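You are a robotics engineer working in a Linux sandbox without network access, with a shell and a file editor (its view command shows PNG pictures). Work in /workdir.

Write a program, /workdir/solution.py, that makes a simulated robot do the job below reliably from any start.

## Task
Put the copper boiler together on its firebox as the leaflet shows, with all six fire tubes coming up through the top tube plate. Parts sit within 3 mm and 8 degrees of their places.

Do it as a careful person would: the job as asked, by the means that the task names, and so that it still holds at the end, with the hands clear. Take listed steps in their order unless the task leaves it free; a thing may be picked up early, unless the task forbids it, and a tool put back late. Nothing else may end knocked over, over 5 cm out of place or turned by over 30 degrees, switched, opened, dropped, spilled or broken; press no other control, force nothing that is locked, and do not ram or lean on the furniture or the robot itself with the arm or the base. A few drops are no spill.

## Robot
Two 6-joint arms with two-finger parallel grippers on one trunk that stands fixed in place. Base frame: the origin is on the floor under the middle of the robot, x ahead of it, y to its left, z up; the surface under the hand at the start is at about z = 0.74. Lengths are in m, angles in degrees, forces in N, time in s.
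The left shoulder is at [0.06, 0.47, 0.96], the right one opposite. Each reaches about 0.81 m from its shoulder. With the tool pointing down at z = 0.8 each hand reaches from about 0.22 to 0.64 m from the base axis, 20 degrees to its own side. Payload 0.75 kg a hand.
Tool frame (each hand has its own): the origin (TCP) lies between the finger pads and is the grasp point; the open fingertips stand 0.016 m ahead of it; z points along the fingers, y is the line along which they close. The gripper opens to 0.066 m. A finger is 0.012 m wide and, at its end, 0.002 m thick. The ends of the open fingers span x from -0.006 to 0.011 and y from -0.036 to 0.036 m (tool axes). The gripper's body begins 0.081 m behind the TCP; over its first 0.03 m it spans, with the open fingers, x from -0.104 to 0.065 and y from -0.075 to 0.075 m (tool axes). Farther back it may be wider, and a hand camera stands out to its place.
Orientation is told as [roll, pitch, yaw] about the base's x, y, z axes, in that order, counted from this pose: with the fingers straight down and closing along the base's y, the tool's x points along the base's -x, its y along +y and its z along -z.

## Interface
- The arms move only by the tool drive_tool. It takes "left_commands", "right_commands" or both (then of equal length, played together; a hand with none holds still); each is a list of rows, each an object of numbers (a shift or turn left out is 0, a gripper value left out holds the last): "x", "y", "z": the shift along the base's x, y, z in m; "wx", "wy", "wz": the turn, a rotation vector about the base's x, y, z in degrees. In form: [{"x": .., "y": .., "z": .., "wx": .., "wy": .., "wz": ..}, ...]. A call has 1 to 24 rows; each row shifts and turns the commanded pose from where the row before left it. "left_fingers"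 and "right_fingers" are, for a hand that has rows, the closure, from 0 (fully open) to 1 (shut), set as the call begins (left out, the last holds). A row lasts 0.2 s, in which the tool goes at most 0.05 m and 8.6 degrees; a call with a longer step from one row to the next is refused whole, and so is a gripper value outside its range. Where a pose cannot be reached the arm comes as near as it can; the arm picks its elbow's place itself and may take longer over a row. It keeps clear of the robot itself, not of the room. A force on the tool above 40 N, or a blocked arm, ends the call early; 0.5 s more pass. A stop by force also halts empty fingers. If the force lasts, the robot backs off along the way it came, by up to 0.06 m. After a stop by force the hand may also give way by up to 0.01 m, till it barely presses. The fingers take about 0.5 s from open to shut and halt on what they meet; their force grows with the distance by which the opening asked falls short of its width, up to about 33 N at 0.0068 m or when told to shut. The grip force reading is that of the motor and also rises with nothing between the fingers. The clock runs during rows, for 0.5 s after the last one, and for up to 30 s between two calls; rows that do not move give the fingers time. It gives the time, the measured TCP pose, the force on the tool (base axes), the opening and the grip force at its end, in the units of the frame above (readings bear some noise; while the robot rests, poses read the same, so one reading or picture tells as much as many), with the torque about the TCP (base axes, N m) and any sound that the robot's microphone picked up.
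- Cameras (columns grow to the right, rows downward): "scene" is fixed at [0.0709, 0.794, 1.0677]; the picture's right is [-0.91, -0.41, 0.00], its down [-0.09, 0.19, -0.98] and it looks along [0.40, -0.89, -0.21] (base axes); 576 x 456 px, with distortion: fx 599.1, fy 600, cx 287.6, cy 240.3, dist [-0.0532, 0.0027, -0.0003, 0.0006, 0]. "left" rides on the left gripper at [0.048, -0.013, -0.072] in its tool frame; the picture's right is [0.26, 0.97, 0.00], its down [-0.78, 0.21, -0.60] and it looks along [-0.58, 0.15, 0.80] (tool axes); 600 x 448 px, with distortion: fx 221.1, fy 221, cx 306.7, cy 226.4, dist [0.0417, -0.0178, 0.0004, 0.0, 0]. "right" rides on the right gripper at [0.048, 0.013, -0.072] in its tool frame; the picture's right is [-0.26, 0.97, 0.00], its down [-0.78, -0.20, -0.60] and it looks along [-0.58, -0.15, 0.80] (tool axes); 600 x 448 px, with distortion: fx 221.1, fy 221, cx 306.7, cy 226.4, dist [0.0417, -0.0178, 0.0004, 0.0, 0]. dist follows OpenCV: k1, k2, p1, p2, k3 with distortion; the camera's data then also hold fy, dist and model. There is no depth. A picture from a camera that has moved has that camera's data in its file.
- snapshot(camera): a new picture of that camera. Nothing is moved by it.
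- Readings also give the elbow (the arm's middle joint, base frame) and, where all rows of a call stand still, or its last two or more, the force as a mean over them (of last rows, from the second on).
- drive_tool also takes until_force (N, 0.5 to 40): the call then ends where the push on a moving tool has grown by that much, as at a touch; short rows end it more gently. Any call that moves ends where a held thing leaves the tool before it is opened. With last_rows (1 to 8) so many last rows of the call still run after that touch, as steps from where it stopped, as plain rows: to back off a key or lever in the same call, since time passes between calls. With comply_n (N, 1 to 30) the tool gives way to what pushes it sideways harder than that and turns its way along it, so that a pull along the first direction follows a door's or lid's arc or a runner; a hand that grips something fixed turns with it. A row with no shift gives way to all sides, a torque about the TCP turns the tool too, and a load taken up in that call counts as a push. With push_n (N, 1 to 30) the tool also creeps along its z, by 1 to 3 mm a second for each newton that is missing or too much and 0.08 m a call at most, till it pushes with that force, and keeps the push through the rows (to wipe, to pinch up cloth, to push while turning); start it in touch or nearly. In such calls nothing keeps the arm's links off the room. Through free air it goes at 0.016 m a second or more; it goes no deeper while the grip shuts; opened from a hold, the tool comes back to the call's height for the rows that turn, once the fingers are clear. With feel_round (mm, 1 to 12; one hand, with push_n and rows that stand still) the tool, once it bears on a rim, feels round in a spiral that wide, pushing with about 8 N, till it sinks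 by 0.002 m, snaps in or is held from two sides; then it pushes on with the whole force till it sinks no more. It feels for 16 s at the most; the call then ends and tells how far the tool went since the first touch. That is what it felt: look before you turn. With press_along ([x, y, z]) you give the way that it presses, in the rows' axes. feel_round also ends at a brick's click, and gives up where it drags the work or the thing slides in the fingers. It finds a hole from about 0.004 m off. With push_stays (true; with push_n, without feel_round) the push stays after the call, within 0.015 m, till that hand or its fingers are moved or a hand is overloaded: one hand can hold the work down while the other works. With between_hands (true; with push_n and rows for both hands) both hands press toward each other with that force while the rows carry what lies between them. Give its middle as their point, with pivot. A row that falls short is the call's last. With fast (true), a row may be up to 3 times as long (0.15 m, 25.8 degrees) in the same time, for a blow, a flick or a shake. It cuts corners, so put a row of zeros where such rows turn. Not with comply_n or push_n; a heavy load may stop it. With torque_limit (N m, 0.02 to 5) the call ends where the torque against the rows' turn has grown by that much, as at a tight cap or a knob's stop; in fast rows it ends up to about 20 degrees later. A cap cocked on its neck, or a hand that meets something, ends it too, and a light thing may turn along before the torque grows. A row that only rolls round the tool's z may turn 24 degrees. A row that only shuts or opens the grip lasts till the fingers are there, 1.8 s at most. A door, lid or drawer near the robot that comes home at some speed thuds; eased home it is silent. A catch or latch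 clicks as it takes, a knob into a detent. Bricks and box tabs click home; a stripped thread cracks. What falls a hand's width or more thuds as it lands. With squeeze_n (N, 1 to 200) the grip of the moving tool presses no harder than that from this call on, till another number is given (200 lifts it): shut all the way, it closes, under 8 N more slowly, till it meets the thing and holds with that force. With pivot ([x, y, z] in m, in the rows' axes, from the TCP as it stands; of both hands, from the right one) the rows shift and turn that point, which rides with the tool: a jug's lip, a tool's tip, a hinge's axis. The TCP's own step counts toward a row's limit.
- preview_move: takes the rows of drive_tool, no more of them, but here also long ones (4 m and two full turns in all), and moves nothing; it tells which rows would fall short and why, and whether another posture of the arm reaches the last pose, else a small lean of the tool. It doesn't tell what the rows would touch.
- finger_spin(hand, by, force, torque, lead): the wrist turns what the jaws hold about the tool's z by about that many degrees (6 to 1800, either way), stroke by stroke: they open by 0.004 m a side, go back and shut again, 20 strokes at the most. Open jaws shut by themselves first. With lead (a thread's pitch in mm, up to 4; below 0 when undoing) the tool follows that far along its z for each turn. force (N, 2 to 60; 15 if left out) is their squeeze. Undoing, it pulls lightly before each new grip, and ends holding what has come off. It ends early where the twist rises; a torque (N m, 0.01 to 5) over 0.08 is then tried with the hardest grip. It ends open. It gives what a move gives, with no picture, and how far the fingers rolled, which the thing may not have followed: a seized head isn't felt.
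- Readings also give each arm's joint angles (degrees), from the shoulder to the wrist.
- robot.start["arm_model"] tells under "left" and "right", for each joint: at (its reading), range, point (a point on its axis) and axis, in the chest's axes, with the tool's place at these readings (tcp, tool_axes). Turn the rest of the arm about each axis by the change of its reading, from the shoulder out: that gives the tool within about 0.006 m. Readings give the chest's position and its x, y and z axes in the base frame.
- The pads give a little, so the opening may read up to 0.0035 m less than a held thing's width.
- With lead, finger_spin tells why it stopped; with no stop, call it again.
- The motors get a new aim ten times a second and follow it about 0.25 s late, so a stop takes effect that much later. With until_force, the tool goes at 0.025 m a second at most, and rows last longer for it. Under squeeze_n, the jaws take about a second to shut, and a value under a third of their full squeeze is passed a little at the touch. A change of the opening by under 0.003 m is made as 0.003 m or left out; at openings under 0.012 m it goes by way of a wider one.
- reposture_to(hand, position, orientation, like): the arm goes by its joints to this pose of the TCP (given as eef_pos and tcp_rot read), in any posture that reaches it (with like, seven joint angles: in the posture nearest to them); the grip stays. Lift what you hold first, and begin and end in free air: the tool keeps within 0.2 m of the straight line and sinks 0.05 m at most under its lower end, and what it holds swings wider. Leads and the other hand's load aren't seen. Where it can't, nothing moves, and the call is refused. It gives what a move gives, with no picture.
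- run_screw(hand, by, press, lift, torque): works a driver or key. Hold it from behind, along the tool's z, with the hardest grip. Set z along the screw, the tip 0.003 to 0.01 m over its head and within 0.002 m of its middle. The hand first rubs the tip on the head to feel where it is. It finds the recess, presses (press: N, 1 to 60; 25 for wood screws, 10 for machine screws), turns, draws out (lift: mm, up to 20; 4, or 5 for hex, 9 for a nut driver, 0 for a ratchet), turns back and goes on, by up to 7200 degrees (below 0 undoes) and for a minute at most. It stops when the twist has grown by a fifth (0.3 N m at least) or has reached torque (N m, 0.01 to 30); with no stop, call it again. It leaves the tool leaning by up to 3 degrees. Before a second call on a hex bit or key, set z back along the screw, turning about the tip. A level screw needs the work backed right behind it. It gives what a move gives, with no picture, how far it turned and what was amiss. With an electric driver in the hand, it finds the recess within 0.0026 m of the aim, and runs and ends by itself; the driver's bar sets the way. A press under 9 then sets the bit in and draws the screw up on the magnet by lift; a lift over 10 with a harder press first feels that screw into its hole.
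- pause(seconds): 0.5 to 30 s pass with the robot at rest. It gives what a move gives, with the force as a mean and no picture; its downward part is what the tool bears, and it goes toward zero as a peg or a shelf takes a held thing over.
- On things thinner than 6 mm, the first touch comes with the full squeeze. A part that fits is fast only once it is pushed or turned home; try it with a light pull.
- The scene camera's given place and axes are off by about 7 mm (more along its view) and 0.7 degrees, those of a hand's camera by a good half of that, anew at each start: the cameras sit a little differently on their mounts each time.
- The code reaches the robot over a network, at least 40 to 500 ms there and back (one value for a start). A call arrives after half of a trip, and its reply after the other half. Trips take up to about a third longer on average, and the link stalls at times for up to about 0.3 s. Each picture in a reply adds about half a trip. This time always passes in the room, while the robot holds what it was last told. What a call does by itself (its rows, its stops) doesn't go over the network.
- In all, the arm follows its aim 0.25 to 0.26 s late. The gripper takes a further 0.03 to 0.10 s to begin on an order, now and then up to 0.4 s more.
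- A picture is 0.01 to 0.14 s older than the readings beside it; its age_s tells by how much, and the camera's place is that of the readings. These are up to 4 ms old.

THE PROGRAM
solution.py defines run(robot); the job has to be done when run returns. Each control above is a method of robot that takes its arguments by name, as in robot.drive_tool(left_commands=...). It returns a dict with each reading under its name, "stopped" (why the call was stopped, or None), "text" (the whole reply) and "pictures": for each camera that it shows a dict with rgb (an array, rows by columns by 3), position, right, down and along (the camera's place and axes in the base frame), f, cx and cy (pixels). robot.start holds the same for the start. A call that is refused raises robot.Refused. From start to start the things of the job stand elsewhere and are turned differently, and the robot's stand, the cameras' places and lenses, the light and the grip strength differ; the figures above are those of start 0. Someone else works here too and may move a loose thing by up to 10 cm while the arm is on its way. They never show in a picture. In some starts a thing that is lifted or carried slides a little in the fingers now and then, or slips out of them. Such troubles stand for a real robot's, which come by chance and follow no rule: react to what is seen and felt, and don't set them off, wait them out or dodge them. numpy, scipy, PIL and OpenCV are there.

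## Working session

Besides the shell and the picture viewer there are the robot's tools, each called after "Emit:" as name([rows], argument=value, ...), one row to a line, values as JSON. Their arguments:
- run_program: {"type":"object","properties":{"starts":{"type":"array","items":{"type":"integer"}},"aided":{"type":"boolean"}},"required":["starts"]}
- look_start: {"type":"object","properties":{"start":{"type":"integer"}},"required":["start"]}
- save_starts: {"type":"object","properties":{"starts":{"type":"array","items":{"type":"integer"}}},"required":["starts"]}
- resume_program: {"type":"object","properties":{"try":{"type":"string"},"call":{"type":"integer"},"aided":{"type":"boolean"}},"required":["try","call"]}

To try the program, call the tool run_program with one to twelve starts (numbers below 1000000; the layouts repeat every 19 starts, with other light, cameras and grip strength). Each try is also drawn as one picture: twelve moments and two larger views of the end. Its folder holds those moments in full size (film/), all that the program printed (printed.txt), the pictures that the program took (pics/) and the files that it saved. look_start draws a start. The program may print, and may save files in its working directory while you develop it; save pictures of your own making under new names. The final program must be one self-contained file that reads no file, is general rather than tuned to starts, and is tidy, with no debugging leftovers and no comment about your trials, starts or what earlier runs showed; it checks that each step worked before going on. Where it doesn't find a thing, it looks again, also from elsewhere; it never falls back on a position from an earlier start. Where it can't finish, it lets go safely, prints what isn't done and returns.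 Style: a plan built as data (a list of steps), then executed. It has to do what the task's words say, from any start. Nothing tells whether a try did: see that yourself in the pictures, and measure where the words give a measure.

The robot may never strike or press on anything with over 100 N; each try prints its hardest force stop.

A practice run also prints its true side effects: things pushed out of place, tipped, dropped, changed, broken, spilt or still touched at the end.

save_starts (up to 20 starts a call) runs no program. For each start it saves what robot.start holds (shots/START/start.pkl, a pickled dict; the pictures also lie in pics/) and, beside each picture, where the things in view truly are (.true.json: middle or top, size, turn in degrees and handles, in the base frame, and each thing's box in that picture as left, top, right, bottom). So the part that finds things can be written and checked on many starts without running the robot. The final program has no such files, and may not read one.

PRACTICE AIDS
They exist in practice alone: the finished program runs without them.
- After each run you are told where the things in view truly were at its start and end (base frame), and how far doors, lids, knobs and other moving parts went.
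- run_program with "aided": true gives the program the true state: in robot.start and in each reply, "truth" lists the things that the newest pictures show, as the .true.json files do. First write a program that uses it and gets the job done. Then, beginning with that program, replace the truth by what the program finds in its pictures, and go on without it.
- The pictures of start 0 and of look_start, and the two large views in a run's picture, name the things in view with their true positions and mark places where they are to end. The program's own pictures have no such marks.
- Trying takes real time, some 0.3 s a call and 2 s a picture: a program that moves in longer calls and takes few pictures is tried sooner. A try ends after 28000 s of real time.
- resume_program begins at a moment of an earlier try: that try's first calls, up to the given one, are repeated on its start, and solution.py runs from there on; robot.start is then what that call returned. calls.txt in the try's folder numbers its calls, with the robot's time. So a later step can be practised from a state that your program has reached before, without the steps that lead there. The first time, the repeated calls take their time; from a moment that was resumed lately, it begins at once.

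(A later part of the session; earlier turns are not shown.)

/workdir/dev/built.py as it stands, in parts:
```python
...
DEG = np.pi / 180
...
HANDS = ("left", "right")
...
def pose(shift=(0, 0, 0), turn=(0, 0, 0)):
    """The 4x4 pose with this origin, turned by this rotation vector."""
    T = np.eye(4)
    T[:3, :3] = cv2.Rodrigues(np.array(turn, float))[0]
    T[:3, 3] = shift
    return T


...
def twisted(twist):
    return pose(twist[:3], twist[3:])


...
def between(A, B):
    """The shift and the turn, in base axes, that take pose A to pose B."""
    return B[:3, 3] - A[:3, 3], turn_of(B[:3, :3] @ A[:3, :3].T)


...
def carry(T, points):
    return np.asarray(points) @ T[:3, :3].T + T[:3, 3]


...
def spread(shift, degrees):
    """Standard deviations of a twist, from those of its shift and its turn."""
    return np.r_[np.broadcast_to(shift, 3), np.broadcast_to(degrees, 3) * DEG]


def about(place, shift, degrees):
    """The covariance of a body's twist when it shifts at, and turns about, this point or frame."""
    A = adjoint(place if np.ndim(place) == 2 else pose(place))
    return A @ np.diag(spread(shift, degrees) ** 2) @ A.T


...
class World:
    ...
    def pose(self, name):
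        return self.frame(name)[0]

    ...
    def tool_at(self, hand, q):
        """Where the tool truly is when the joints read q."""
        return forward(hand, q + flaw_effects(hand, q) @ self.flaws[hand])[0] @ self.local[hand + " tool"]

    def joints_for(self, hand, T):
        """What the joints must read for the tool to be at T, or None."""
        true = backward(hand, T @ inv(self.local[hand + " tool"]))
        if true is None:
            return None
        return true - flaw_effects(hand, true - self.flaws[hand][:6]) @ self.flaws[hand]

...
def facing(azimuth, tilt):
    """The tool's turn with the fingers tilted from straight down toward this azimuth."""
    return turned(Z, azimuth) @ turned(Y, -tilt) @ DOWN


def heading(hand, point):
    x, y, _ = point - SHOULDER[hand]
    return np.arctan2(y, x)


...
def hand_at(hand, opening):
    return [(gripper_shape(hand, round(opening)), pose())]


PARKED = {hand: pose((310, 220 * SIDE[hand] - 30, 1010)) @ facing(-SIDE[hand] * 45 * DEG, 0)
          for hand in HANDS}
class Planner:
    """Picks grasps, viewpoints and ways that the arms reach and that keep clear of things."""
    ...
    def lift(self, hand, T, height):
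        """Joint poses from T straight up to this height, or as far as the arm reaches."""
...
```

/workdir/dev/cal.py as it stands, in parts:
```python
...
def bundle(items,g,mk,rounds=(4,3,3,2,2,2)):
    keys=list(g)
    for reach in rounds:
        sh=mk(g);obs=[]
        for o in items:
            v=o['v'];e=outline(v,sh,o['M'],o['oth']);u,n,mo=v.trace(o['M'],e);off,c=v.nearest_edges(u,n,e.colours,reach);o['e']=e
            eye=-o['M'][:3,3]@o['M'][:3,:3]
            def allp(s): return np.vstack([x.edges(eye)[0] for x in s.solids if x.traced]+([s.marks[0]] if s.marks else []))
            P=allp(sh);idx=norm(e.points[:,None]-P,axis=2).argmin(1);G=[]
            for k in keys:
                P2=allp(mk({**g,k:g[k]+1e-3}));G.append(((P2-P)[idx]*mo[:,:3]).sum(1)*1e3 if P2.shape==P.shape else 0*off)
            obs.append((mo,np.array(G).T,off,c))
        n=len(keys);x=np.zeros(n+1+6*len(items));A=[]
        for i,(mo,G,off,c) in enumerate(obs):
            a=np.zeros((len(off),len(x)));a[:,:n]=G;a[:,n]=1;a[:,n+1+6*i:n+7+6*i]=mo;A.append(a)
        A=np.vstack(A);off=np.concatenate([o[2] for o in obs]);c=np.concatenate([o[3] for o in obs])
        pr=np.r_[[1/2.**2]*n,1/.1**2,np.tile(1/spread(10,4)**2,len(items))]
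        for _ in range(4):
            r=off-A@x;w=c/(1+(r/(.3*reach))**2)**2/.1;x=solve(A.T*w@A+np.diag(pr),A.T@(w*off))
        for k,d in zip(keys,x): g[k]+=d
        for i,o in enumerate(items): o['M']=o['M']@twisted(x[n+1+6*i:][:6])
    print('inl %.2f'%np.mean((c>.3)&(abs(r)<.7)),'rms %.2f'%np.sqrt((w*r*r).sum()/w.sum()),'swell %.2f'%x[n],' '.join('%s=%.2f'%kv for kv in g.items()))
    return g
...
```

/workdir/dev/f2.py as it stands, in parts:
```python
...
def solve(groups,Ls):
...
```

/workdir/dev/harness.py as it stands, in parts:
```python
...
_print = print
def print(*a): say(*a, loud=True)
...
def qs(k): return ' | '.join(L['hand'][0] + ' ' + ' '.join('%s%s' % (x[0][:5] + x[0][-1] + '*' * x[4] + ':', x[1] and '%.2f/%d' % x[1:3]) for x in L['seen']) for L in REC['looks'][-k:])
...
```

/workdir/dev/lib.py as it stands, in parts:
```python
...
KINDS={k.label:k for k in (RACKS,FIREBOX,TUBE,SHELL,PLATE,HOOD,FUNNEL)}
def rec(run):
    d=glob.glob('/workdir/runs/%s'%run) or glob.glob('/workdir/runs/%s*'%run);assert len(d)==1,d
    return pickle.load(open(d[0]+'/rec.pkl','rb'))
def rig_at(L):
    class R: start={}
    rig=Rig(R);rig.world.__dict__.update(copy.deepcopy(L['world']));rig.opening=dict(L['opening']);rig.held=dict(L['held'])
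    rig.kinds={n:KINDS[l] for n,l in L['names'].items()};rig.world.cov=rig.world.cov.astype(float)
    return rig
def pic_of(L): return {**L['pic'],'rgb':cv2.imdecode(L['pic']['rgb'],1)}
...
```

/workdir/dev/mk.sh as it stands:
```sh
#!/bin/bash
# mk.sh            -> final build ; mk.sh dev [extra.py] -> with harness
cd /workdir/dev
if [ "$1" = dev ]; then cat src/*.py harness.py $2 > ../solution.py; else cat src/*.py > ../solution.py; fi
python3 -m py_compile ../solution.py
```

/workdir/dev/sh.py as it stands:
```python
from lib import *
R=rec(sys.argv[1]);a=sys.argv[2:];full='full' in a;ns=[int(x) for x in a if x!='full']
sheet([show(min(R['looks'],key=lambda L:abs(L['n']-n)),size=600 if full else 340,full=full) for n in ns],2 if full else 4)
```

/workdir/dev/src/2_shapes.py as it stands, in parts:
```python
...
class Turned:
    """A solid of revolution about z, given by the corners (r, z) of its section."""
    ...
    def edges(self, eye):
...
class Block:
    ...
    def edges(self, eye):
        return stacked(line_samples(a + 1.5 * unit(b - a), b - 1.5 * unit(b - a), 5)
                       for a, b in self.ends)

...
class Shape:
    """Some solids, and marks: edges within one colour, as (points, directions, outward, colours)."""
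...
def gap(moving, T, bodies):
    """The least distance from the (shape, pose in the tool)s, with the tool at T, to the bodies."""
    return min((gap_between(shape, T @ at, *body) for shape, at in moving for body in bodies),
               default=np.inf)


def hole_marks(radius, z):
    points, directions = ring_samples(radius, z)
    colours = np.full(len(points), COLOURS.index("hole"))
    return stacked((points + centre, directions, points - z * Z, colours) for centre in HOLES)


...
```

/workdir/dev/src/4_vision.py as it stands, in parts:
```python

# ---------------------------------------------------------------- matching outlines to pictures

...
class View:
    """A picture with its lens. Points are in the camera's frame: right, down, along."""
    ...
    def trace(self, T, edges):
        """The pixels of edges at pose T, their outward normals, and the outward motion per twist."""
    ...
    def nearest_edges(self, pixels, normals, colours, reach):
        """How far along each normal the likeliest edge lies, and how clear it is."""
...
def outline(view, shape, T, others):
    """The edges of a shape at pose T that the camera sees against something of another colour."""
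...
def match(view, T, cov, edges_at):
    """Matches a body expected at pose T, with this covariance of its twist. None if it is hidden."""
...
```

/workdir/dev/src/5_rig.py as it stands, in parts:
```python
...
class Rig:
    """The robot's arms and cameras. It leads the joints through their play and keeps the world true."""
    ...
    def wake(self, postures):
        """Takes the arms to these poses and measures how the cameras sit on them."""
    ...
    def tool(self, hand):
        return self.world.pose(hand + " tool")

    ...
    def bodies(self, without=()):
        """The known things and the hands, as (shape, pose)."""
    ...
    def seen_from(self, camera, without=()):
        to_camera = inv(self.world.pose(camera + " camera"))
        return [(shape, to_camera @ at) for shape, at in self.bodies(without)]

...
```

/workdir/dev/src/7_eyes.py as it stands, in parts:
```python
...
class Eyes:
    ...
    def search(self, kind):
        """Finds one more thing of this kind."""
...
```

Emit:
run_program(starts=[3,8,11,14], aided=true)

```text
start 3: the program ran to its end; ended at 851 s after 442 calls; force stops 0; side effects: none; picture: runs/014_start3/film.png
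truly, at the start (base frame, m): copper fire tube middle [0.371, 0.052, 0.795], turned -90.0 degrees; copper fire tube middle [0.371, -0.218, 0.795], turned -90.0 degrees; copper fire tube middle [0.405, 0.052, 0.795], turned -90.0 degrees; copper fire tube middle [0.405, -0.218, 0.795], turned -90.0 degrees; copper fire tube middle [0.439, 0.052, 0.795], turned -90.0 degrees; copper fire tube middle [0.439, -0.218, 0.795], turned -90.0 degrees; copper boiler shell middle [0.477, 0.255, 0.791], turned 78.0 degrees; top tube plate middle [0.391, -0.325, 0.762], turned 45.0 degrees; black smoke hood middle [0.424, -0.423, 0.765], turned -84.0 degrees; brass topped funnel pipe middle [0.296, 0.268, 0.772], turned 150.0 degrees; boiler firebox middle [0.435, -0.083, 0.784], turned -90.0 degrees; boiler kit board middle [0.385, -0.083, 0.754], turned -90.0 degrees; boiler leaflet middle [0.647, -0.089, 0.873], turned -91.0 degrees
truly, at the end (base frame, m): copper boiler shell middle [0.435, -0.083, 0.838], turned -13.0 degrees; top tube plate middle [0.435, -0.084, 0.89], turned 90.0 degrees; black smoke hood middle [0.435, -0.083, 0.907], turned -87.0 degrees; brass topped funnel pipe middle [0.296, 0.268, 0.772], turned 150.0 degrees; boiler firebox middle [0.435, -0.083, 0.784], turned -90.0 degrees; boiler kit board middle [0.385, -0.083, 0.754], turned -90.0 degrees; boiler leaflet middle [0.647, -0.089, 0.873], turned -91.0 degrees
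[274] top tube plate: the top tube plate is not where it was; trying again
[360] !! left hand out of reach, approached as far as the arm can: row 8 (row 8: the arm would meet the robot's body; short by 0.006 m and 0.0 degrees)
[360] funnel: the left arm fell short of its aim; trying again
[377] !! left hand out of reach, approached as far as the arm can: row 7 (row 7: the arm would meet the robot's body; short by 0.005 m and 0.0 degrees)
[377] funnel: the left arm fell short of its aim; trying again
[391] !! left hand out of reach, approached as far as the arm can: row 7 (row 7: the arm would meet the robot's body; short by 0.004 m and 0.0 degrees)
[391] funnel: the left arm fell short of its aim; trying again
[405] !! left hand out of reach, approached as far as the arm can: row 7 (row 7: the arm would meet the robot's body; short by 0.005 m and 0.0 degrees)
[405] funnel: the left arm fell short of its aim; trying again
[419] !! left hand out of reach, approached as far as the arm can: row 7 (row 7: the arm would meet the robot's body; short by 0.007 m and 0.0 degrees)
[419] funnel: the left arm fell short of its aim; trying again
[436] !! left hand out of reach, approached as far as the arm can: row 7 (row 7: the arm would meet the robot's body; short by 0.005 m and 0.0 degrees)
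[436] Giving up: the left arm fell short of its aim.
[442] Not done: funnel
calls 442 strokes 10 cpu 68

start 8: the program ran to its end; ended at 425 s after 228 calls; force stops 0; side effects: none; picture: runs/014_start8/film.png
truly, at the start (base frame, m): copper fire tube middle [0.421, 0.002, 0.795], turned -90.0 degrees; copper fire tube middle [0.421, -0.268, 0.795], turned -90.0 degrees; copper fire tube middle [0.455, 0.002, 0.795], turned -90.0 degrees; copper fire tube middle [0.455, -0.268, 0.795], turned -90.0 degrees; copper fire tube middle [0.489, 0.002, 0.795], turned -90.0 degrees; copper fire tube middle [0.489, -0.268, 0.795], turned -90.0 degrees; copper boiler shell middle [0.458, 0.142, 0.794], turned 146.0 degrees; top tube plate middle [0.391, -0.401, 0.762], turned -158.0 degrees; black smoke hood middle [0.559, -0.412, 0.769], turned 28.0 degrees; brass topped funnel pipe middle [0.353, 0.129, 0.781], turned -100.0 degrees; boiler kit board middle [0.435, -0.133, 0.754], turned -90.0 degrees; boiler firebox middle [0.485, -0.133, 0.784], turned -90.0 degrees
truly, at the end (base frame, m): copper fire tube middle [0.485, -0.114, 0.845], turned -121.0 degrees; copper fire tube middle [0.485, -0.152, 0.845], turned -59.0 degrees; copper fire tube middle [0.469, -0.124, 0.845], turned -89.0 degrees; copper fire tube middle [0.501, -0.142, 0.845], turned -41.0 degrees; copper fire tube middle [0.469, -0.142, 0.845], turned -94.0 degrees; copper fire tube middle [0.501, -0.124, 0.845], turned -75.0 degrees; copper boiler shell middle [0.458, 0.142, 0.794], turned 146.0 degrees; top tube plate middle [0.391, -0.401, 0.762], turned -158.0 degrees; black smoke hood middle [0.559, -0.412, 0.769], turned 28.0 degrees; brass topped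 funnel pipe middle [0.353, 0.129, 0.781], turned -100.0 degrees; boiler kit board middle [0.435, -0.133, 0.754], turned -90.0 degrees; boiler firebox middle [0.485, -0.133, 0.784], turned -90.0 degrees; boiler leaflet middle [0.697, -0.133, 0.873], turned -90.0 degrees
[228] shell: the left hand has no free way; trying again
[228] Giving up: the left hand has no free way.
Traceback (most recent call last):
  File "solution.py", line 1614, in run
    MAIN(job)
    ~~~~^^^^^
  File "solution.py", line 1543, in run
    self.clear_hands()
    ~~~~~~~~~~~~~~~~^^
  File "solution.py", line 1505, in clear_hands
    self.planner.park(hand)
    ~~~~~~~~~~~~~~~~~^^^^^^
  File "solution.py", line 1099, in park
    self.travel(hand, PARKED[hand])
    ~~~~~~~~~~~^^^^^^^^^^^^^^^^^^^^
  File "solution.py", line 1082, in travel
    raise NoWay(f"the {hand} hand has no free way")
<run_path>.NoWay: the left hand has no free way

calls 228 strokes 6 cpu 43

start 11: the program ran to its end; ended at 1001 s after 468 calls; force stops 0; side effects: none; picture: runs/014_start11/film.png
truly, at the start (base frame, m): copper fire tube middle [0.371, 0.052, 0.795], turned -90.0 degrees; copper fire tube middle [0.371, -0.218, 0.795], turned -90.0 degrees; copper fire tube middle [0.405, 0.052, 0.795], turned -90.0 degrees; copper fire tube middle [0.405, -0.218, 0.795], turned -90.0 degrees; copper fire tube middle [0.439, 0.052, 0.795], turned -90.0 degrees; copper fire tube middle [0.439, -0.218, 0.795], turned -90.0 degrees; copper boiler shell middle [0.501, 0.218, 0.794], turned 158.0 degrees; top tube plate middle [0.368, -0.363, 0.762], turned -60.0 degrees; black smoke hood middle [0.499, -0.326, 0.769], turned -111.0 degrees; brass topped funnel pipe middle [0.333, 0.271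, 0.752], turned 11.0 degrees; boiler firebox middle [0.435, -0.083, 0.784], turned -90.0 degrees; boiler kit board middle [0.385, -0.083, 0.754], turned -90.0 degrees; boiler leaflet middle [0.649, -0.099, 0.873], turned -89.0 degrees
truly, at the end (base frame, m): copper boiler shell middle [0.435, -0.083, 0.838], turned 165.0 degrees; top tube plate middle [0.435, -0.082, 0.89], turned 30.0 degrees; black smoke hood middle [0.435, -0.083, 0.907], turned -51.0 degrees; brass topped funnel pipe middle [0.435, -0.083, 0.946], turned -139.0 degrees; boiler firebox middle [0.435, -0.083, 0.784], turned -90.0 degrees; boiler kit board middle [0.385, -0.083, 0.754], turned -90.0 degrees; boiler leaflet middle [0.649, -0.099, 0.873], turned -89.0 degrees
[381] funnel: the funnel did not stay in its place; trying again
[426] funnel: the funnel did not stay in its place; trying again
[468] The boiler is put together.
calls 468 strokes 21 cpu 72

start 14: the program ran to its end; ended at 861 s after 504 calls; force stops 0; side effects: none; picture: runs/014_start14/film.png
truly, at the start (base frame, m): copper fire tube middle [0.321, 0.052, 0.795], turned -90.0 degrees; copper fire tube middle [0.321, -0.218, 0.795], turned -90.0 degrees; copper fire tube middle [0.355, 0.052, 0.795], turned -90.0 degrees; copper fire tube middle [0.355, -0.218, 0.795], turned -90.0 degrees; copper fire tube middle [0.389, 0.052, 0.795], turned -90.0 degrees; copper fire tube middle [0.389, -0.218, 0.795], turned -90.0 degrees; copper boiler shell middle [0.424, 0.19, 0.794], turned 143.0 degrees; top tube plate middle [0.345, -0.415, 0.759], turned 39.0 degrees; black smoke hood middle [0.32, -0.319, 0.769], turned 73.0 degrees; brass topped funnel pipe middle [0.294, 0.191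, 0.781], turned -170.0 degrees; boiler firebox middle [0.385, -0.083, 0.784], turned -90.0 degrees; boiler kit board middle [0.335, -0.083, 0.754], turned -90.0 degrees; boiler leaflet middle [0.597, -0.083, 0.873], turned -90.0 degrees
truly, at the end (base frame, m): copper boiler shell middle [0.385, -0.083, 0.838], turned 161.0 degrees; top tube plate middle [0.385, -0.082, 0.89], turned 30.0 degrees; black smoke hood middle [0.385, -0.082, 0.907], turned 26.0 degrees; brass topped funnel pipe middle [0.298, -0.095, 0.761], turned -75.0 degrees; boiler firebox middle [0.385, -0.083, 0.784], turned -90.0 degrees; boiler kit board middle [0.335, -0.083, 0.754], turned -90.0 degrees; boiler leaflet middle [0.597, -0.083, 0.873], turned -90.0 degrees
[393] funnel: the funnel did not stay in its place; trying again
[438] funnel: the funnel did not stay in its place; trying again
[494] funnel: the right arm can't reach its aim; trying again
[499] !! stopped in row 23 (right hand): the held thing left the tool; the commanded pose is now the measured one
[499] Giving up: the right arm was stopped (stopped in row 23 (right hand): the held thing left the tool; the commanded pose is now the measured one).
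[504] Not done: funnel
calls 504 strokes 26 cpu 69
```

```bash
cd /workdir; awk '/STEP funnel/{f=1} f' runs/014_start11/lines.txt | cut -c1-150 | head -75
```

```text
[325] STEP funnel
[327] take funnel #8 left lean 80
[330]   look l firebx:0.92/72 firebx*:0.90/69 rackss:0.98/50 funne8:0.66/94 funne8*:0.76/91
[332]   look l firebx:0.87/47 firebx*:0.93/41 rackss:0.98/50 funne8:0.77/90 funne8*:0.88/92
[334]   look l firebx:0.95/39 rackss:1.00/50 funne8:0.83/90 funne8*:0.83/90
[336] hold 21.0 [ 0.2 -0.9 41.7]
[338]   look l firebx:0.89/56 firebx*:1.00/34 rackss:1.00/49 funne8:0.74/76 funne8*:0.68/75
[341] at [ -0.2   1.0 205.8]
[342]   look r firebx:1.00/23 rackss:1.00/45 funne8:0.92/76
[343]   look l firebx:0.96/23 rackss:- funne8:0.69/70 funne8*:0.75/69
[343] seen [  1.2  -0.8 202.2]
[344] at [ -0.4   0.7 182.5]
[345]   look r firebx:1.00/24 rackss:1.00/45 funne8:0.78/65 funne8*:0.79/66
[346]   look l firebx:1.00/21 rackss:- funne8:0.76/62 funne8*:0.88/58
[346] seen [ -4.0   3.4 184.3]
[349] stroke 10 [  0.9  -0.3 179.2] [1.5, -0.9, 1.7]
[349] at [  0.9  -0.3 179.2]
[350]   look r firebx:1.00/24 rackss:1.00/42 funne8:0.61/61 funne8*:0.87/60
[351]   look l firebx:1.00/20 rackss:- funne8:0.70/66 funne8*:0.87/61
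[351] seen [  0.9  -0.4 178.9]
[352] stroke 16 [  1.7  -0.7 178.8] [0.0, 0.1, 4.5]
[352] at [  1.7  -0.7 178.8]
[353]   look r firebx:1.00/24 rackss:1.00/41 funne8:0.59/59 funne8*:0.86/57
[354]   look l firebx:1.00/20 rackss:- funne8:0.72/65 funne8*:0.73/60
[354] seen [  5.3  -2.9 177.5]
[356] at [ -0.2   0.5 183.5]
[357]   look r firebx:1.00/24 rackss:1.00/45 funne8:0.82/65 funne8*:0.83/65
[358]   look l firebx:0.91/43 firebx*:0.90/41 rackss:- funne8:0.70/64 funne8*:0.83/60
[358] seen [ -4.4   2.8 184.9]
[360] stroke 10 [  0.0  -0.2 178.6] [-1.8, -0.2, 2.8]
[360] at [  0.0  -0.2 178.6]
[361]   look r firebx:1.00/24 rackss:1.00/41 funne8:0.60/60 funne8*:0.79/57
[362]   look l firebx:0.86/36 firebx*:0.89/36 rackss:- funne8:0.70/66 funne8*:0.79/61
[362] seen [  1.0  -0.8 178.5]
[363] stroke 16 [  1.3  -0.7 178.3] [0.0, -0.4, 4.3]
[363] at [  1.3  -0.7 178.3]
[364]   look r firebx:1.00/24 rackss:1.00/41 funne8:0.60/60 funne8*:0.81/57
[365]   look l firebx:0.92/36 firebx*:1.00/23 rackss:- funne8:0.68/65 funne8*:0.69/62
[365] seen [  5.2  -2.4 177.4]
[367] at [ -0.1  -0.3 183.7]
[368]   look r firebx:1.00/23 rackss:1.00/45 funne8:0.77/64 funne8*:0.78/63
[369]   look l firebx:0.90/42 firebx*:0.86/42 rackss:- funne8:0.71/65 funne8*:0.80/60
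[369] seen [ -5.1   2.5 184.9]
[371] stroke 10 [ -0.3  -0.6 178.4] [-0.3, 0.8, 1.7]
[371] at [ -0.3  -0.6 178.4]
[372]   look r firebx:1.00/23 rackss:1.00/40 funne8:0.64/58 funne8*:0.81/57
[373]   look l firebx:0.88/34 firebx*:0.94/35 rackss:- funne8:0.71/65 funne8*:0.71/62
[373] seen [  4.5  -3.4 177.7]
[374] stroke 16 [   0.1    0.3  172.6] [-1.2, 1.6, 0.3]
[374] at [   0.1    0.3  172.6]
[375]   look r firebx:1.00/24 rackss:1.00/45 funne8:0.69/55 funne8*:0.82/55
[376]   look l firebx:1.00/19 rackss:- funne8:0.53/58 funne8*:0.67/54
[376] seen [ -4.3   3.6 173.2]
[377] lower T [ -0.3   1.2 164.9]
[380]   look r firebx:1.00/24 rackss:1.00/45 funne8:0.84/63 funne8*:0.90/60
[381]   look l firebx:0.97/37 rackss:- funne8:0.67/60 funne8*:0.90/61
[381] seated F [ -3.5   2.5 169.3]
[381] funnel: the funnel did not stay in its place; trying again
[387]   look l firebx:1.00/16 rackss:0.96/27 funne8:-
[388]   look r firebx:1.00/82 rackss:1.00/47 funne8:0.57/82 funne8*:0.95/76
[388] STEP funnel
[390] take funnel #8 right lean 30
[393]   look r firebx:0.96/26 rackss:1.00/45 funne8:0.64/61 funne8*:0.85/59
[395]   look r firebx:0.97/32 rackss:1.00/47 funne8:0.93/67
[397]   look r firebx:0.92/26 rackss:1.00/45 funne8:0.91/67 funne8*:0.89/66
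[399] hold 21.3 [  0.1   0.1  41.8]
[401]   look r firebx:1.00/14 rackss:1.00/38 funne8:0.78/55 funne8*:0.76/55
[402] at [ -0.8  -0.1 198.7]
[403]   look l firebx:0.97/39 rackss:1.00/49 funne8:0.17/58 funne8*:0.97/64
[404]   look r firebx:- rackss:1.00/20 funne8:0.61/69 funne8*:0.59/69
[404] seen [   4.4    4.8  197.0]
[405] at [   0.1    0.1  183.4]
[406]   look l firebx:0.98/42 rackss:1.00/49 funne8:0.98/59
[407]   look r firebx:1.00/12 rackss:1.00/36 funne8:0.53/59 funne8*:0.83/52
[407] seen [ -4.7  -4.2 185.2]
```

```bash
cd /workdir; awk '/STEP funnel/{f=1} f' runs/014_start14/lines.txt | grep -v look | cut -c1-130 | head -48; echo; awk '/STEP funnel/{f=1} f' runs/014_start3/lines.txt | cut -c1-130 | head -12;  tail -8 runs/014_start8/lines.txt | cut -c1-130
```

```text
[331] STEP funnel
[333] take funnel #8 left lean 30
[343] hold 21.1 [  0.3   0.1  41.6]
[348] at [ -0.2   0.6 205.6]
[350] seen [  0.5  -1.2 201.8]
[351] at [ -1.2   2.0 179.4]
[353] seen [ -5.0   5.7 180.0]
[355] stroke 10 [  1.1  -1.2 178.4] [-1.1, 4.1, -0.3]
[355] at [  1.1  -1.2 178.4]
[357] seen [  1.7  -1.2 178.4]
[358] stroke 16 [  1.7  -2.6 178.2] [2.3, -4.1, 5.4]
[358] at [  1.7  -2.6 178.2]
[360] seen [  0.4  -1.2 178.5]
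[362] at [ -1.2   0.3 182.5]
[364] seen [ -1.2   0.0 182.6]
[365] stroke 10 [  0.7  -1.0 178.6] [-3.2, 6.8, -1.2]
[365] at [  0.7  -1.0 178.6]
[367] seen [  1.2  -1.1 178.6]
[368] stroke 16 [  2.3  -2.8 178.1] [-0.9, 2.1, 3.1]
[368] at [  2.3  -2.8 178.1]
[370] seen [  1.2  -1.5 178.1]
[372] at [  0.4  -0.6 182.5]
[374] seen [  1.7  -2.2 182.4]
[375] stroke 10 [  1.2  -1.9 178.3] [4.3, -8.3, 6.0]
[375] at [  1.2  -1.9 178.3]
[377] seen [ -0.1  -0.4 178.6]
[378] stroke 16 [  2.1  -1.6 178.5] [-1.9, 6.0, 1.1]
[378] at [  2.1  -1.6 178.5]
[380] seen [   0.7    0.1  178.6]
[382] at [  2.2  -0.4 183.4]
[384] seen [  4.9  -4.2 183.1]
[386] stroke 10 [  0.2  -0.8 171.7] [1.2, -3.0, -0.6]
[386] at [  0.2  -0.8 171.7]
[388] seen [ -2.2   3.1 171.9]
[389] lower T [  0.1  -0.6 165.9]
[393] seated F [ -2.4   2.7 167.7]
[393] funnel: the funnel did not stay in its place; trying again
[399] STEP funnel
[401] take funnel #8 right lean 30
[410] hold 21.4 [-0.0  1.2 42.2]
[413] at [   0.4    1.3  200.6]
[415] seen [   5.9    6.1  199.1]
[416] at [ -0.1  -1.2 182.4]
[418] seen [ -4.6  -5.1 184.2]
[420] stroke 10 [   1.8    2.0  179.8] [-1.2, -2.3, 4.2]
[420] at [   1.8    2.0  179.8]
[422] seen [   0.3    0.9  179.8]
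[423] stroke 16 [   3.2    3.5  178.4] [0.0, -1.7, 7.1]

[352] STEP funnel
[355] take funnel #8 left lean 40
[359]   look l firebx:- rackss:1.00/21 funne8:0.68/90 funne8*:0.89/87
[360] !! left hand out of reach, approached as far as the arm can: row 8 (row 8: the arm would meet the robot's body; short by 0.0
[360] funnel: the left arm fell short of its aim; trying again
[367]   look l firebx:0.98/49 rackss:0.98/42 funne8:0.04/24 funne8*:0.58/24
[368]   look r firebx:1.00/89 rackss:1.00/52 funne8:-
[372]   look l firebx:1.00/47 rackss:1.00/43 funne8:0.59/83 funne8*:0.87/83
[372] is_there funnel #8 T
[372] STEP funnel
[373] take funnel #8 left lean 40
[376]   look l firebx:- rackss:1.00/18 funne8:0.74/90 funne8*:0.91/90
[221] lower T [-2.6 -1.3 59.3]
[224]   look l firebx:0.84/170 firebx*:0.88/146 rackss:0.99/85 fire 6:1.00/21
[225]   look r firebx:0.89/141 firebx*:0.89/140 rackss:1.00/62 fire 6:-
[225] seated T [-0.0 -0.1 53.5]
[225] STEP shell
[227] take shell #7 left lean 60
[228] shell: the left hand has no free way; trying again
[228] Giving up: the left hand has no free way.
```

```bash
cd /workdir/dev; python3 sh.py 014_start11 334 345 346 353 354 388 406 407
```

```text
(no output)
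```

View /workdir/v/a.png

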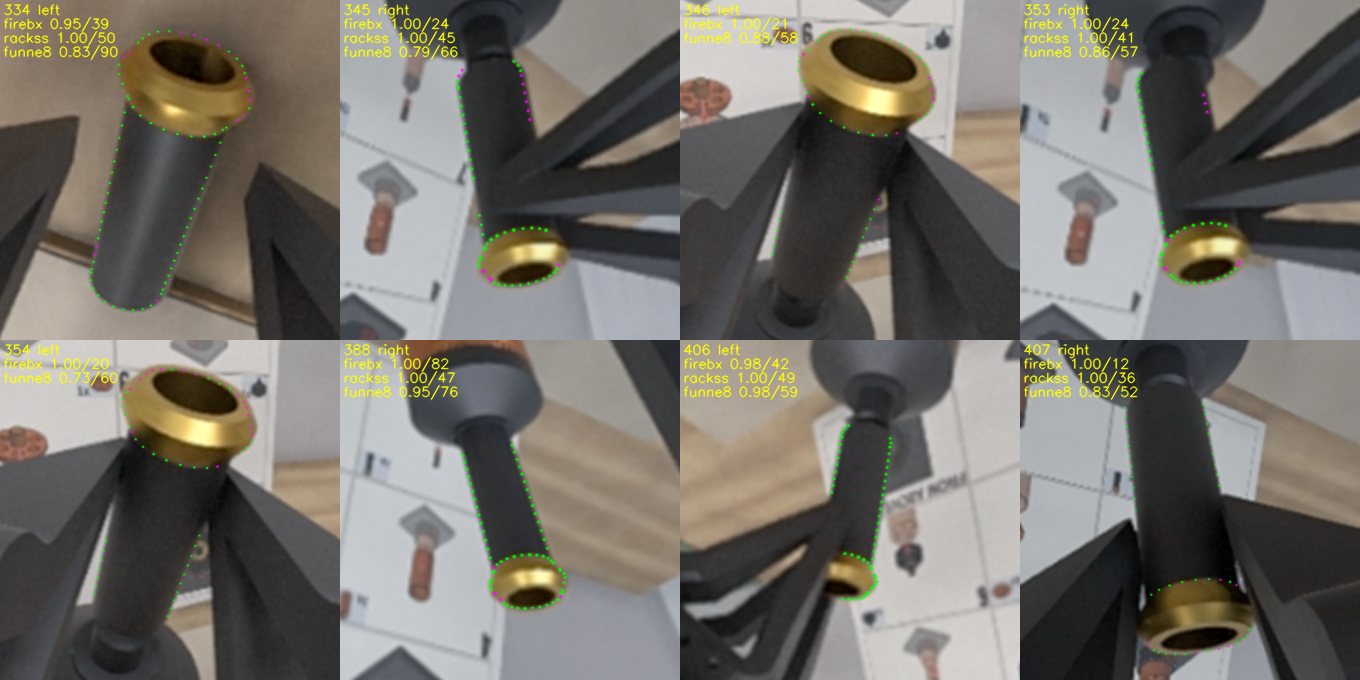

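```bash
cd /workdir/dev; cat > cal2.py <<'EOF'
from lib import *
MODELS={
'funnel':(dict(r=10.8,z1=55.6,r1=11,r2=13.3,z2=60,r3=10,z3=60.5),lambda p:Shape(Turned("black",(0,0),(p['r'],0),(p['r'],p['z1']),(0,p['z1'])),Turned("brass",(0,p['z1']),(p['r1'],p['z1']),(p['r2'],p['z2']),(p['r2'],p['z3']),(p['r3'],65),(0,65)))),
'smoke hood':(dict(z1=12.1,r2=14.5,z2=25.3,r3=7.8,z3=28,r4=7.8,z4=39.3,r1=29.9),lambda p:Shape(Turned("black",(0,0),(30,0),(p['r1'],p['z1']),(p['r2'],p['z2']),(p['r3'],p['z3']),(p['r4'],p['z4']),(0,p['z4'])))),
'top tube plate':(dict(r0=26.8,z1=6,r1=29.8,z2=9.8,r2=7.8,z3=25.5,h=6),lambda p:Shape(Turned("copper",(0,0),(p['r0'],0),(p['r0'],p['z1']),(p['r1'],p['z1']),(p['r1'],p['z2']),(p['r2'],p['z2']),(p['r2'],p['z3']),(0,p['z3'])),marks=hole_marks(p['h'],p['z2']))),
'shell':(dict(r=29.8,ri=27.6),lambda p:Shape(Turned("copper",(p['ri'],.3),(p['r'],.3),(p['r'],89.7),(p['ri'],89.7)))),
'fire tube':(dict(r=4.35),lambda p:Shape(Turned("copper",(0,.3),(p['r'],.3),(p['r'],84.5),(0,84.5)))),
}
label=sys.argv[1];P,make=MODELS[label];keys=list(P);obs=[]
for run in sys.argv[2:]:
    for L in rec(run)['looks']:
        for s in {s[0]:s for s in L['seen']}.values():
            if s[0].startswith(label) and s[1] and s[1]>.6 and s[2]>40 and norm(carry(s[3],KINDS[label].shape.middle))<230:
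                obs.append((L,s))
obs=obs[::max(1,len(obs)//60)];D=[]
for L,s in obs:
    rig=rig_at(L);D.append([View(pic_of(L)),s[3],rig.seen_from(L['hand'],without=[s[0]])])
print(len(D),'pictures')
for it in range(9):
    sh=make(P);dsh=[make({**P,k:P[k]+.05}) for k in keys];H=np.eye(len(keys)+1)*4;g=np.zeros(len(keys)+1);qs=[]
    for d in D:
        v,T,oth=d;m=match(v,T,about(sh.middle,2,(2,2,2*bool(KINDS[label].period))),lambda at:outline(v,sh,at,oth))
        if not m: continue
        T=d[1]=T@twisted(m.twist);qs.append(m.quality);e=outline(v,sh,T,oth)
        if len(e.points)<25: continue
        u,n,mo=v.trace(T,e);off,c=v.nearest_edges(u,n,e.colours,3);eye=inv(T)[:3,3]
        def allp(s): return np.vstack([x.edges(eye)[0] for x in s.solids]+([s.marks[0]] if s.marks else []))
        A0=allp(sh);idx=np.argmin(norm(e.points[:,None]-A0,axis=2),1);cols=[]
        for s2 in dsh:
            A1=allp(s2);cols.append(((A1[idx]-A0[idx])*mo[:,:3]).sum(1)/.05 if len(A1)==len(A0) else 0*off)
        w=c/(1+(off/.8)**2)**2/.35**2;J=np.c_[np.array(cols).T,np.ones(len(off))]
        K=inv(mo.T*w@mo+np.diag(spread(5,5)**-2.));B=J.T*w@mo
        H+=J.T*w@J-B@K@B.T;g+=J.T@(w*off)-B@K@(mo.T@(w*off))
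    st=solve(H,g);P={k:P[k]+x for k,x in zip(keys,st)}
    if it in(0,4,8): print('q %.3f'%np.mean(qs),{k:round(float(x),2) for k,x in P.items()},'swell %.2f'%st[-1],np.sqrt(np.diag(inv(H))))
EOF
export OMP_NUM_THREADS=1 OPENBLAS_NUM_THREADS=1
(python3 cal2.py funnel 014_start11 014_start14 014_start3 > /tmp/a.txt; python3 cal2.py shell 014_start11 014_start14 014_start3 >> /tmp/a.txt ) & (python3 cal2.py "smoke hood" 014_start11 014_start14 014_start3 014_start8 > /tmp/b.txt;  python3 cal2.py "top tube plate" 014_start11 014_start14 014_start3 014_start8 >> /tmp/b.txt); wait; cat /tmp/a.txt /tmp/b.txt
```

```text
107 pictures
q 0.877 {'r': 10.87, 'z1': 55.8, 'r1': 11.22, 'r2': 13.44, 'z2': 60.17, 'r3': 10.63, 'z3': 61.38} swell -0.11 [ 0.01  0.04  0.03  0.02  0.05  0.04  0.05  0.01]
q 0.927 {'r': 10.97, 'z1': 55.88, 'r1': 11.36, 'r2': 13.59, 'z2': 60.18, 'r3': 11.37, 'z3': 62.13} swell -0.10 [ 0.01  0.50  0.03  0.02  0.05  0.03  0.50  0.02]
q 0.929 {'r': 10.98, 'z1': 55.88, 'r1': 11.35, 'r2': 13.59, 'z2': 60.19, 'r3': 11.41, 'z3': 62.15} swell -0.09 [ 0.01  0.50  0.03  0.02  0.50  0.03  0.50  0.02]
37 pictures
q 0.904 {'r': 29.76, 'ri': 27.6} swell 0.35 [ 0.04  0.49  0.09]
q 0.908 {'r': 29.72, 'ri': 27.7} swell 0.37 [ 0.04  0.41  0.09]
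q 0.907 {'r': 29.74, 'ri': 29.39} swell 0.31 [ 0.04  0.21  0.08]
28 pictures
q 0.911 {'z1': 12.44, 'r2': 14.7, 'z2': 25.49, 'r3': 8.15, 'z3': 28.0, 'r4': 7.74, 'z4': 39.84, 'r1': 30.07} swell 0.16 [ 0.11  0.38  0.34  0.29  0.50  0.07  0.13  0.02  0.19]
q 0.912 {'z1': 12.64, 'r2': 14.77, 'z2': 25.34, 'r3': 8.34, 'z3': 28.01, 'r4': 7.57, 'z4': 40.29, 'r1': 30.14} swell 0.39 [ 0.11  0.39  0.34  0.27  0.50  0.07  0.13  0.02  0.20]
q 0.906 {'z1': 12.66, 'r2': 14.7, 'z2': 25.18, 'r3': 8.4, 'z3': 28.01, 'r4': 7.55, 'z4': 40.3, 'r1': 30.14} swell 0.40 [ 0.11  0.50  0.23  0.26  0.50  0.07  0.11  0.02  0.19]
30 pictures
q 0.811 {'r0': 27.24, 'z1': 5.74, 'r1': 30.07, 'z2': 9.62, 'r2': 7.34, 'z3': 25.6, 'h': 6.47} swell -0.50 [ 0.10  0.15  0.04  0.15  0.16  0.18  0.04  0.05]
q 0.827 {'r0': 27.51, 'z1': 5.5, 'r1': 30.16, 'z2': 9.24, 'r2': 7.42, 'z3': 25.12, 'h': 6.55} swell -0.48 [ 0.10  0.16  0.05  0.15  0.09  0.16  0.04  0.06]
q 0.827 {'r0': 27.52, 'z1': 5.51, 'r1': 30.16, 'z2': 9.23, 'r2': 7.43, 'z3': 25.11, 'h': 6.54} swell -0.48 [ 0.10  0.16  0.05  0.15  0.09  0.16  0.04  0.06]
```

```bash
cd /workdir/dev; cat >> lib.py <<'EOF'
def rig_end(R):
    class S: start={}
    rig=Rig(S);rig.world.__dict__.update(copy.deepcopy(R['world']));r=R['calls'][-1][3];rig.opening={h:1000*r[h+'_opening'] for h in HANDS};rig.kinds={n:KINDS[l] for n,l in R['kinds'].items()};return rig
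EOF
cat > q.py <<'EOF'
from lib import *
R=rec('014_start8');rig=rig_end(R);pl=Planner(rig)
for h in HANDS: print(h,rig.tool(h)[:3,3],rig.tool(h)[:3,2],rig.world.joints[h]/DEG)
h='left';mv=hand_at(h,66);names=list(rig.kinds)+['surr','right']
def gaps(T):
    g=[gap(mv,T,[b]) for b in rig.bodies(without=[h])];i=int(np.argmin(g));return names[i],round(g[i],1)
print(gaps(rig.tool(h)));up=pl.lift(h,rig.tool(h),1130);print(len(up),[gaps(rig.world.tool_at(h,q)) for q in up])
a=up[0];b=rig.world.joints_for(h,PARKED[h]);print([gaps(rig.world.tool_at(h,a+(b-a)*s)) for s in np.linspace(0,.5,11)])
EOF
python3 q.py
cat > x5.py <<'EOF'
def MAIN(job):
    rig=job.rig; rig.wake(PARKED); hand='left'
    for y in (0,120,250,330):
        out=[]
        for x in (90,130,170,190,210,230,250):
            if np.hypot(x-60,y-470)<200: continue
            T=pose((x,y,990))@facing(heading(hand,np.array([x,y,0])),0); s,t=between(rig.command[hand],T)
            rows=[dict(zip(("x","y","z","wx","wy","wz"),np.r_[s/1000,t/DEG].tolist()))]+[dict(z=-.012)]*23
            r=rig.robot.r.preview_move(left_commands=rows); import re
            m=re.search(r'row (\d+): ([^;)]*)',r['text']); out.append((x,990-12*(int(m[1])-1),m[2][-12:]) if m else (x,'ok'))
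        _print(y,out)
    _print(r['text'][:600], list(r))
EOF
./mk.sh dev x5.py
```

```text
left [319.82 -74.44 917.95] [ 0.78 -0.38 -0.50] [ 77.77  36.05  85.40 -78.27  44.73 103.93]
right [ 395.62  -89.39 1067.06] [ 0.31 -0.12 -0.94] [ 55.94  28.66  50.57 -19.71  97.49  75.01]
('right', np.float64(36.0))
19 [('right', np.float64(36.0)), ('right', np.float64(29.5)), ('right', np.float64(23.3)), ('right', np.float64(14.5)), ('right', np.float64(8.1)), ('right', np.float64(4.1)), ('right', np.float64(0.1)), ('right', np.float64(-3.6)), ('right', np.float64(-7.1)), ('right', np.float64(-4.4)), ('right', np.float64(1.1)), ('right', np.float64(6.0)), ('right', np.float64(4.1)), ('right', np.float64(0.1)), ('right', np.float64(-5.1)), ('right', np.float64(-9.2)), ('right', np.float64(-14.5)), ('right', np.float64(-14.5)), ('right', np.float64(-14.1))]
[('right', np.float64(36.0)), ('right', np.float64(29.3)), ('right', np.float64(25.4)), ('right', np.float64(19.2)), ('right', np.float64(12.1)), ('right', np.float64(4.7)), ('right', np.float64(6.0)), ('right', np.float64(9.1)), ('right', np.float64(11.6)), ('right', np.float64(17.8)), ('right', np.float64(15.9))]
```

Emit:
run_program(starts=[3], aided=true)

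```text
start 3: the program ran to its end; ended at 7 s after 29 calls; force stops 0; side effects: none; picture: runs/015_start3/film.png
truly, at the start (base frame, m): copper fire tube middle [0.371, 0.052, 0.795], turned -90.0 degrees; copper fire tube middle [0.371, -0.218, 0.795], turned -90.0 degrees; copper fire tube middle [0.405, 0.052, 0.795], turned -90.0 degrees; copper fire tube middle [0.405, -0.218, 0.795], turned -90.0 degrees; copper fire tube middle [0.439, 0.052, 0.795], turned -90.0 degrees; copper fire tube middle [0.439, -0.218, 0.795], turned -90.0 degrees; copper boiler shell middle [0.477, 0.255, 0.791], turned 78.0 degrees; top tube plate middle [0.391, -0.325, 0.762], turned 45.0 degrees; black smoke hood middle [0.424, -0.423, 0.765], turned -84.0 degrees; brass topped funnel pipe middle [0.296, 0.268, 0.772], turned 150.0 degrees; boiler firebox middle [0.435, -0.083, 0.784], turned -90.0 degrees; boiler kit board middle [0.385, -0.083, 0.754], turned -90.0 degrees; boiler leaflet middle [0.647, -0.089, 0.873], turned -91.0 degrees
truly, at the end (base frame, m): copper fire tube middle [0.371, 0.052, 0.795], turned -90.0 degrees; copper fire tube middle [0.371, -0.218, 0.795], turned -90.0 degrees; copper fire tube middle [0.405, 0.052, 0.795], turned -90.0 degrees; copper fire tube middle [0.405, -0.218, 0.795], turned -90.0 degrees; copper fire tube middle [0.439, 0.052, 0.795], turned -90.0 degrees; copper fire tube middle [0.439, -0.218, 0.795], turned -90.0 degrees; copper boiler shell middle [0.477, 0.255, 0.791], turned 78.0 degrees; top tube plate middle [0.391, -0.325, 0.762], turned 45.0 degrees; black smoke hood middle [0.424, -0.423, 0.765], turned -84.0 degrees; brass topped funnel pipe middle [0.296, 0.268, 0.772],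 turned 150.0 degrees; boiler firebox middle [0.435, -0.083, 0.784], turned -90.0 degrees; boiler kit board middle [0.385, -0.083, 0.754], turned -90.0 degrees; boiler leaflet middle [0.647, -0.089, 0.873], turned -91.0 degrees
0 [(90, 846, "robot's body"), (130, 846, "robot's body"), (170, 846, "robot's body"), (190, 846, "robot's body"), (210, 846, "robot's body"), (230, 810, "robot's body"), (250, 750, "robot's body")]
120 [(90, 846, "robot's body"), (130, 846, "robot's body"), (170, 846, "robot's body"), (190, 846, "robot's body"), (210, 846, "robot's body"), (230, 810, "robot's body"), (250, 750, "robot's body")]
250 [(90, 846, "robot's body"), (130, 846, "robot's body"), (170, 846, "robot's body"), (190, 846, "robot's body"), (210, 846, "robot's body"), (230, 798, "robot's body"), (250, 'ok')]
330 [(210, 834, "robot's body"), (230, 786, "robot's body"), (250, 'ok')]
every row is in reach ['stopped', 'text', 'every row is in reach', 'truth', 'pictures']
calls 5 strokes 0 cpu 0
```

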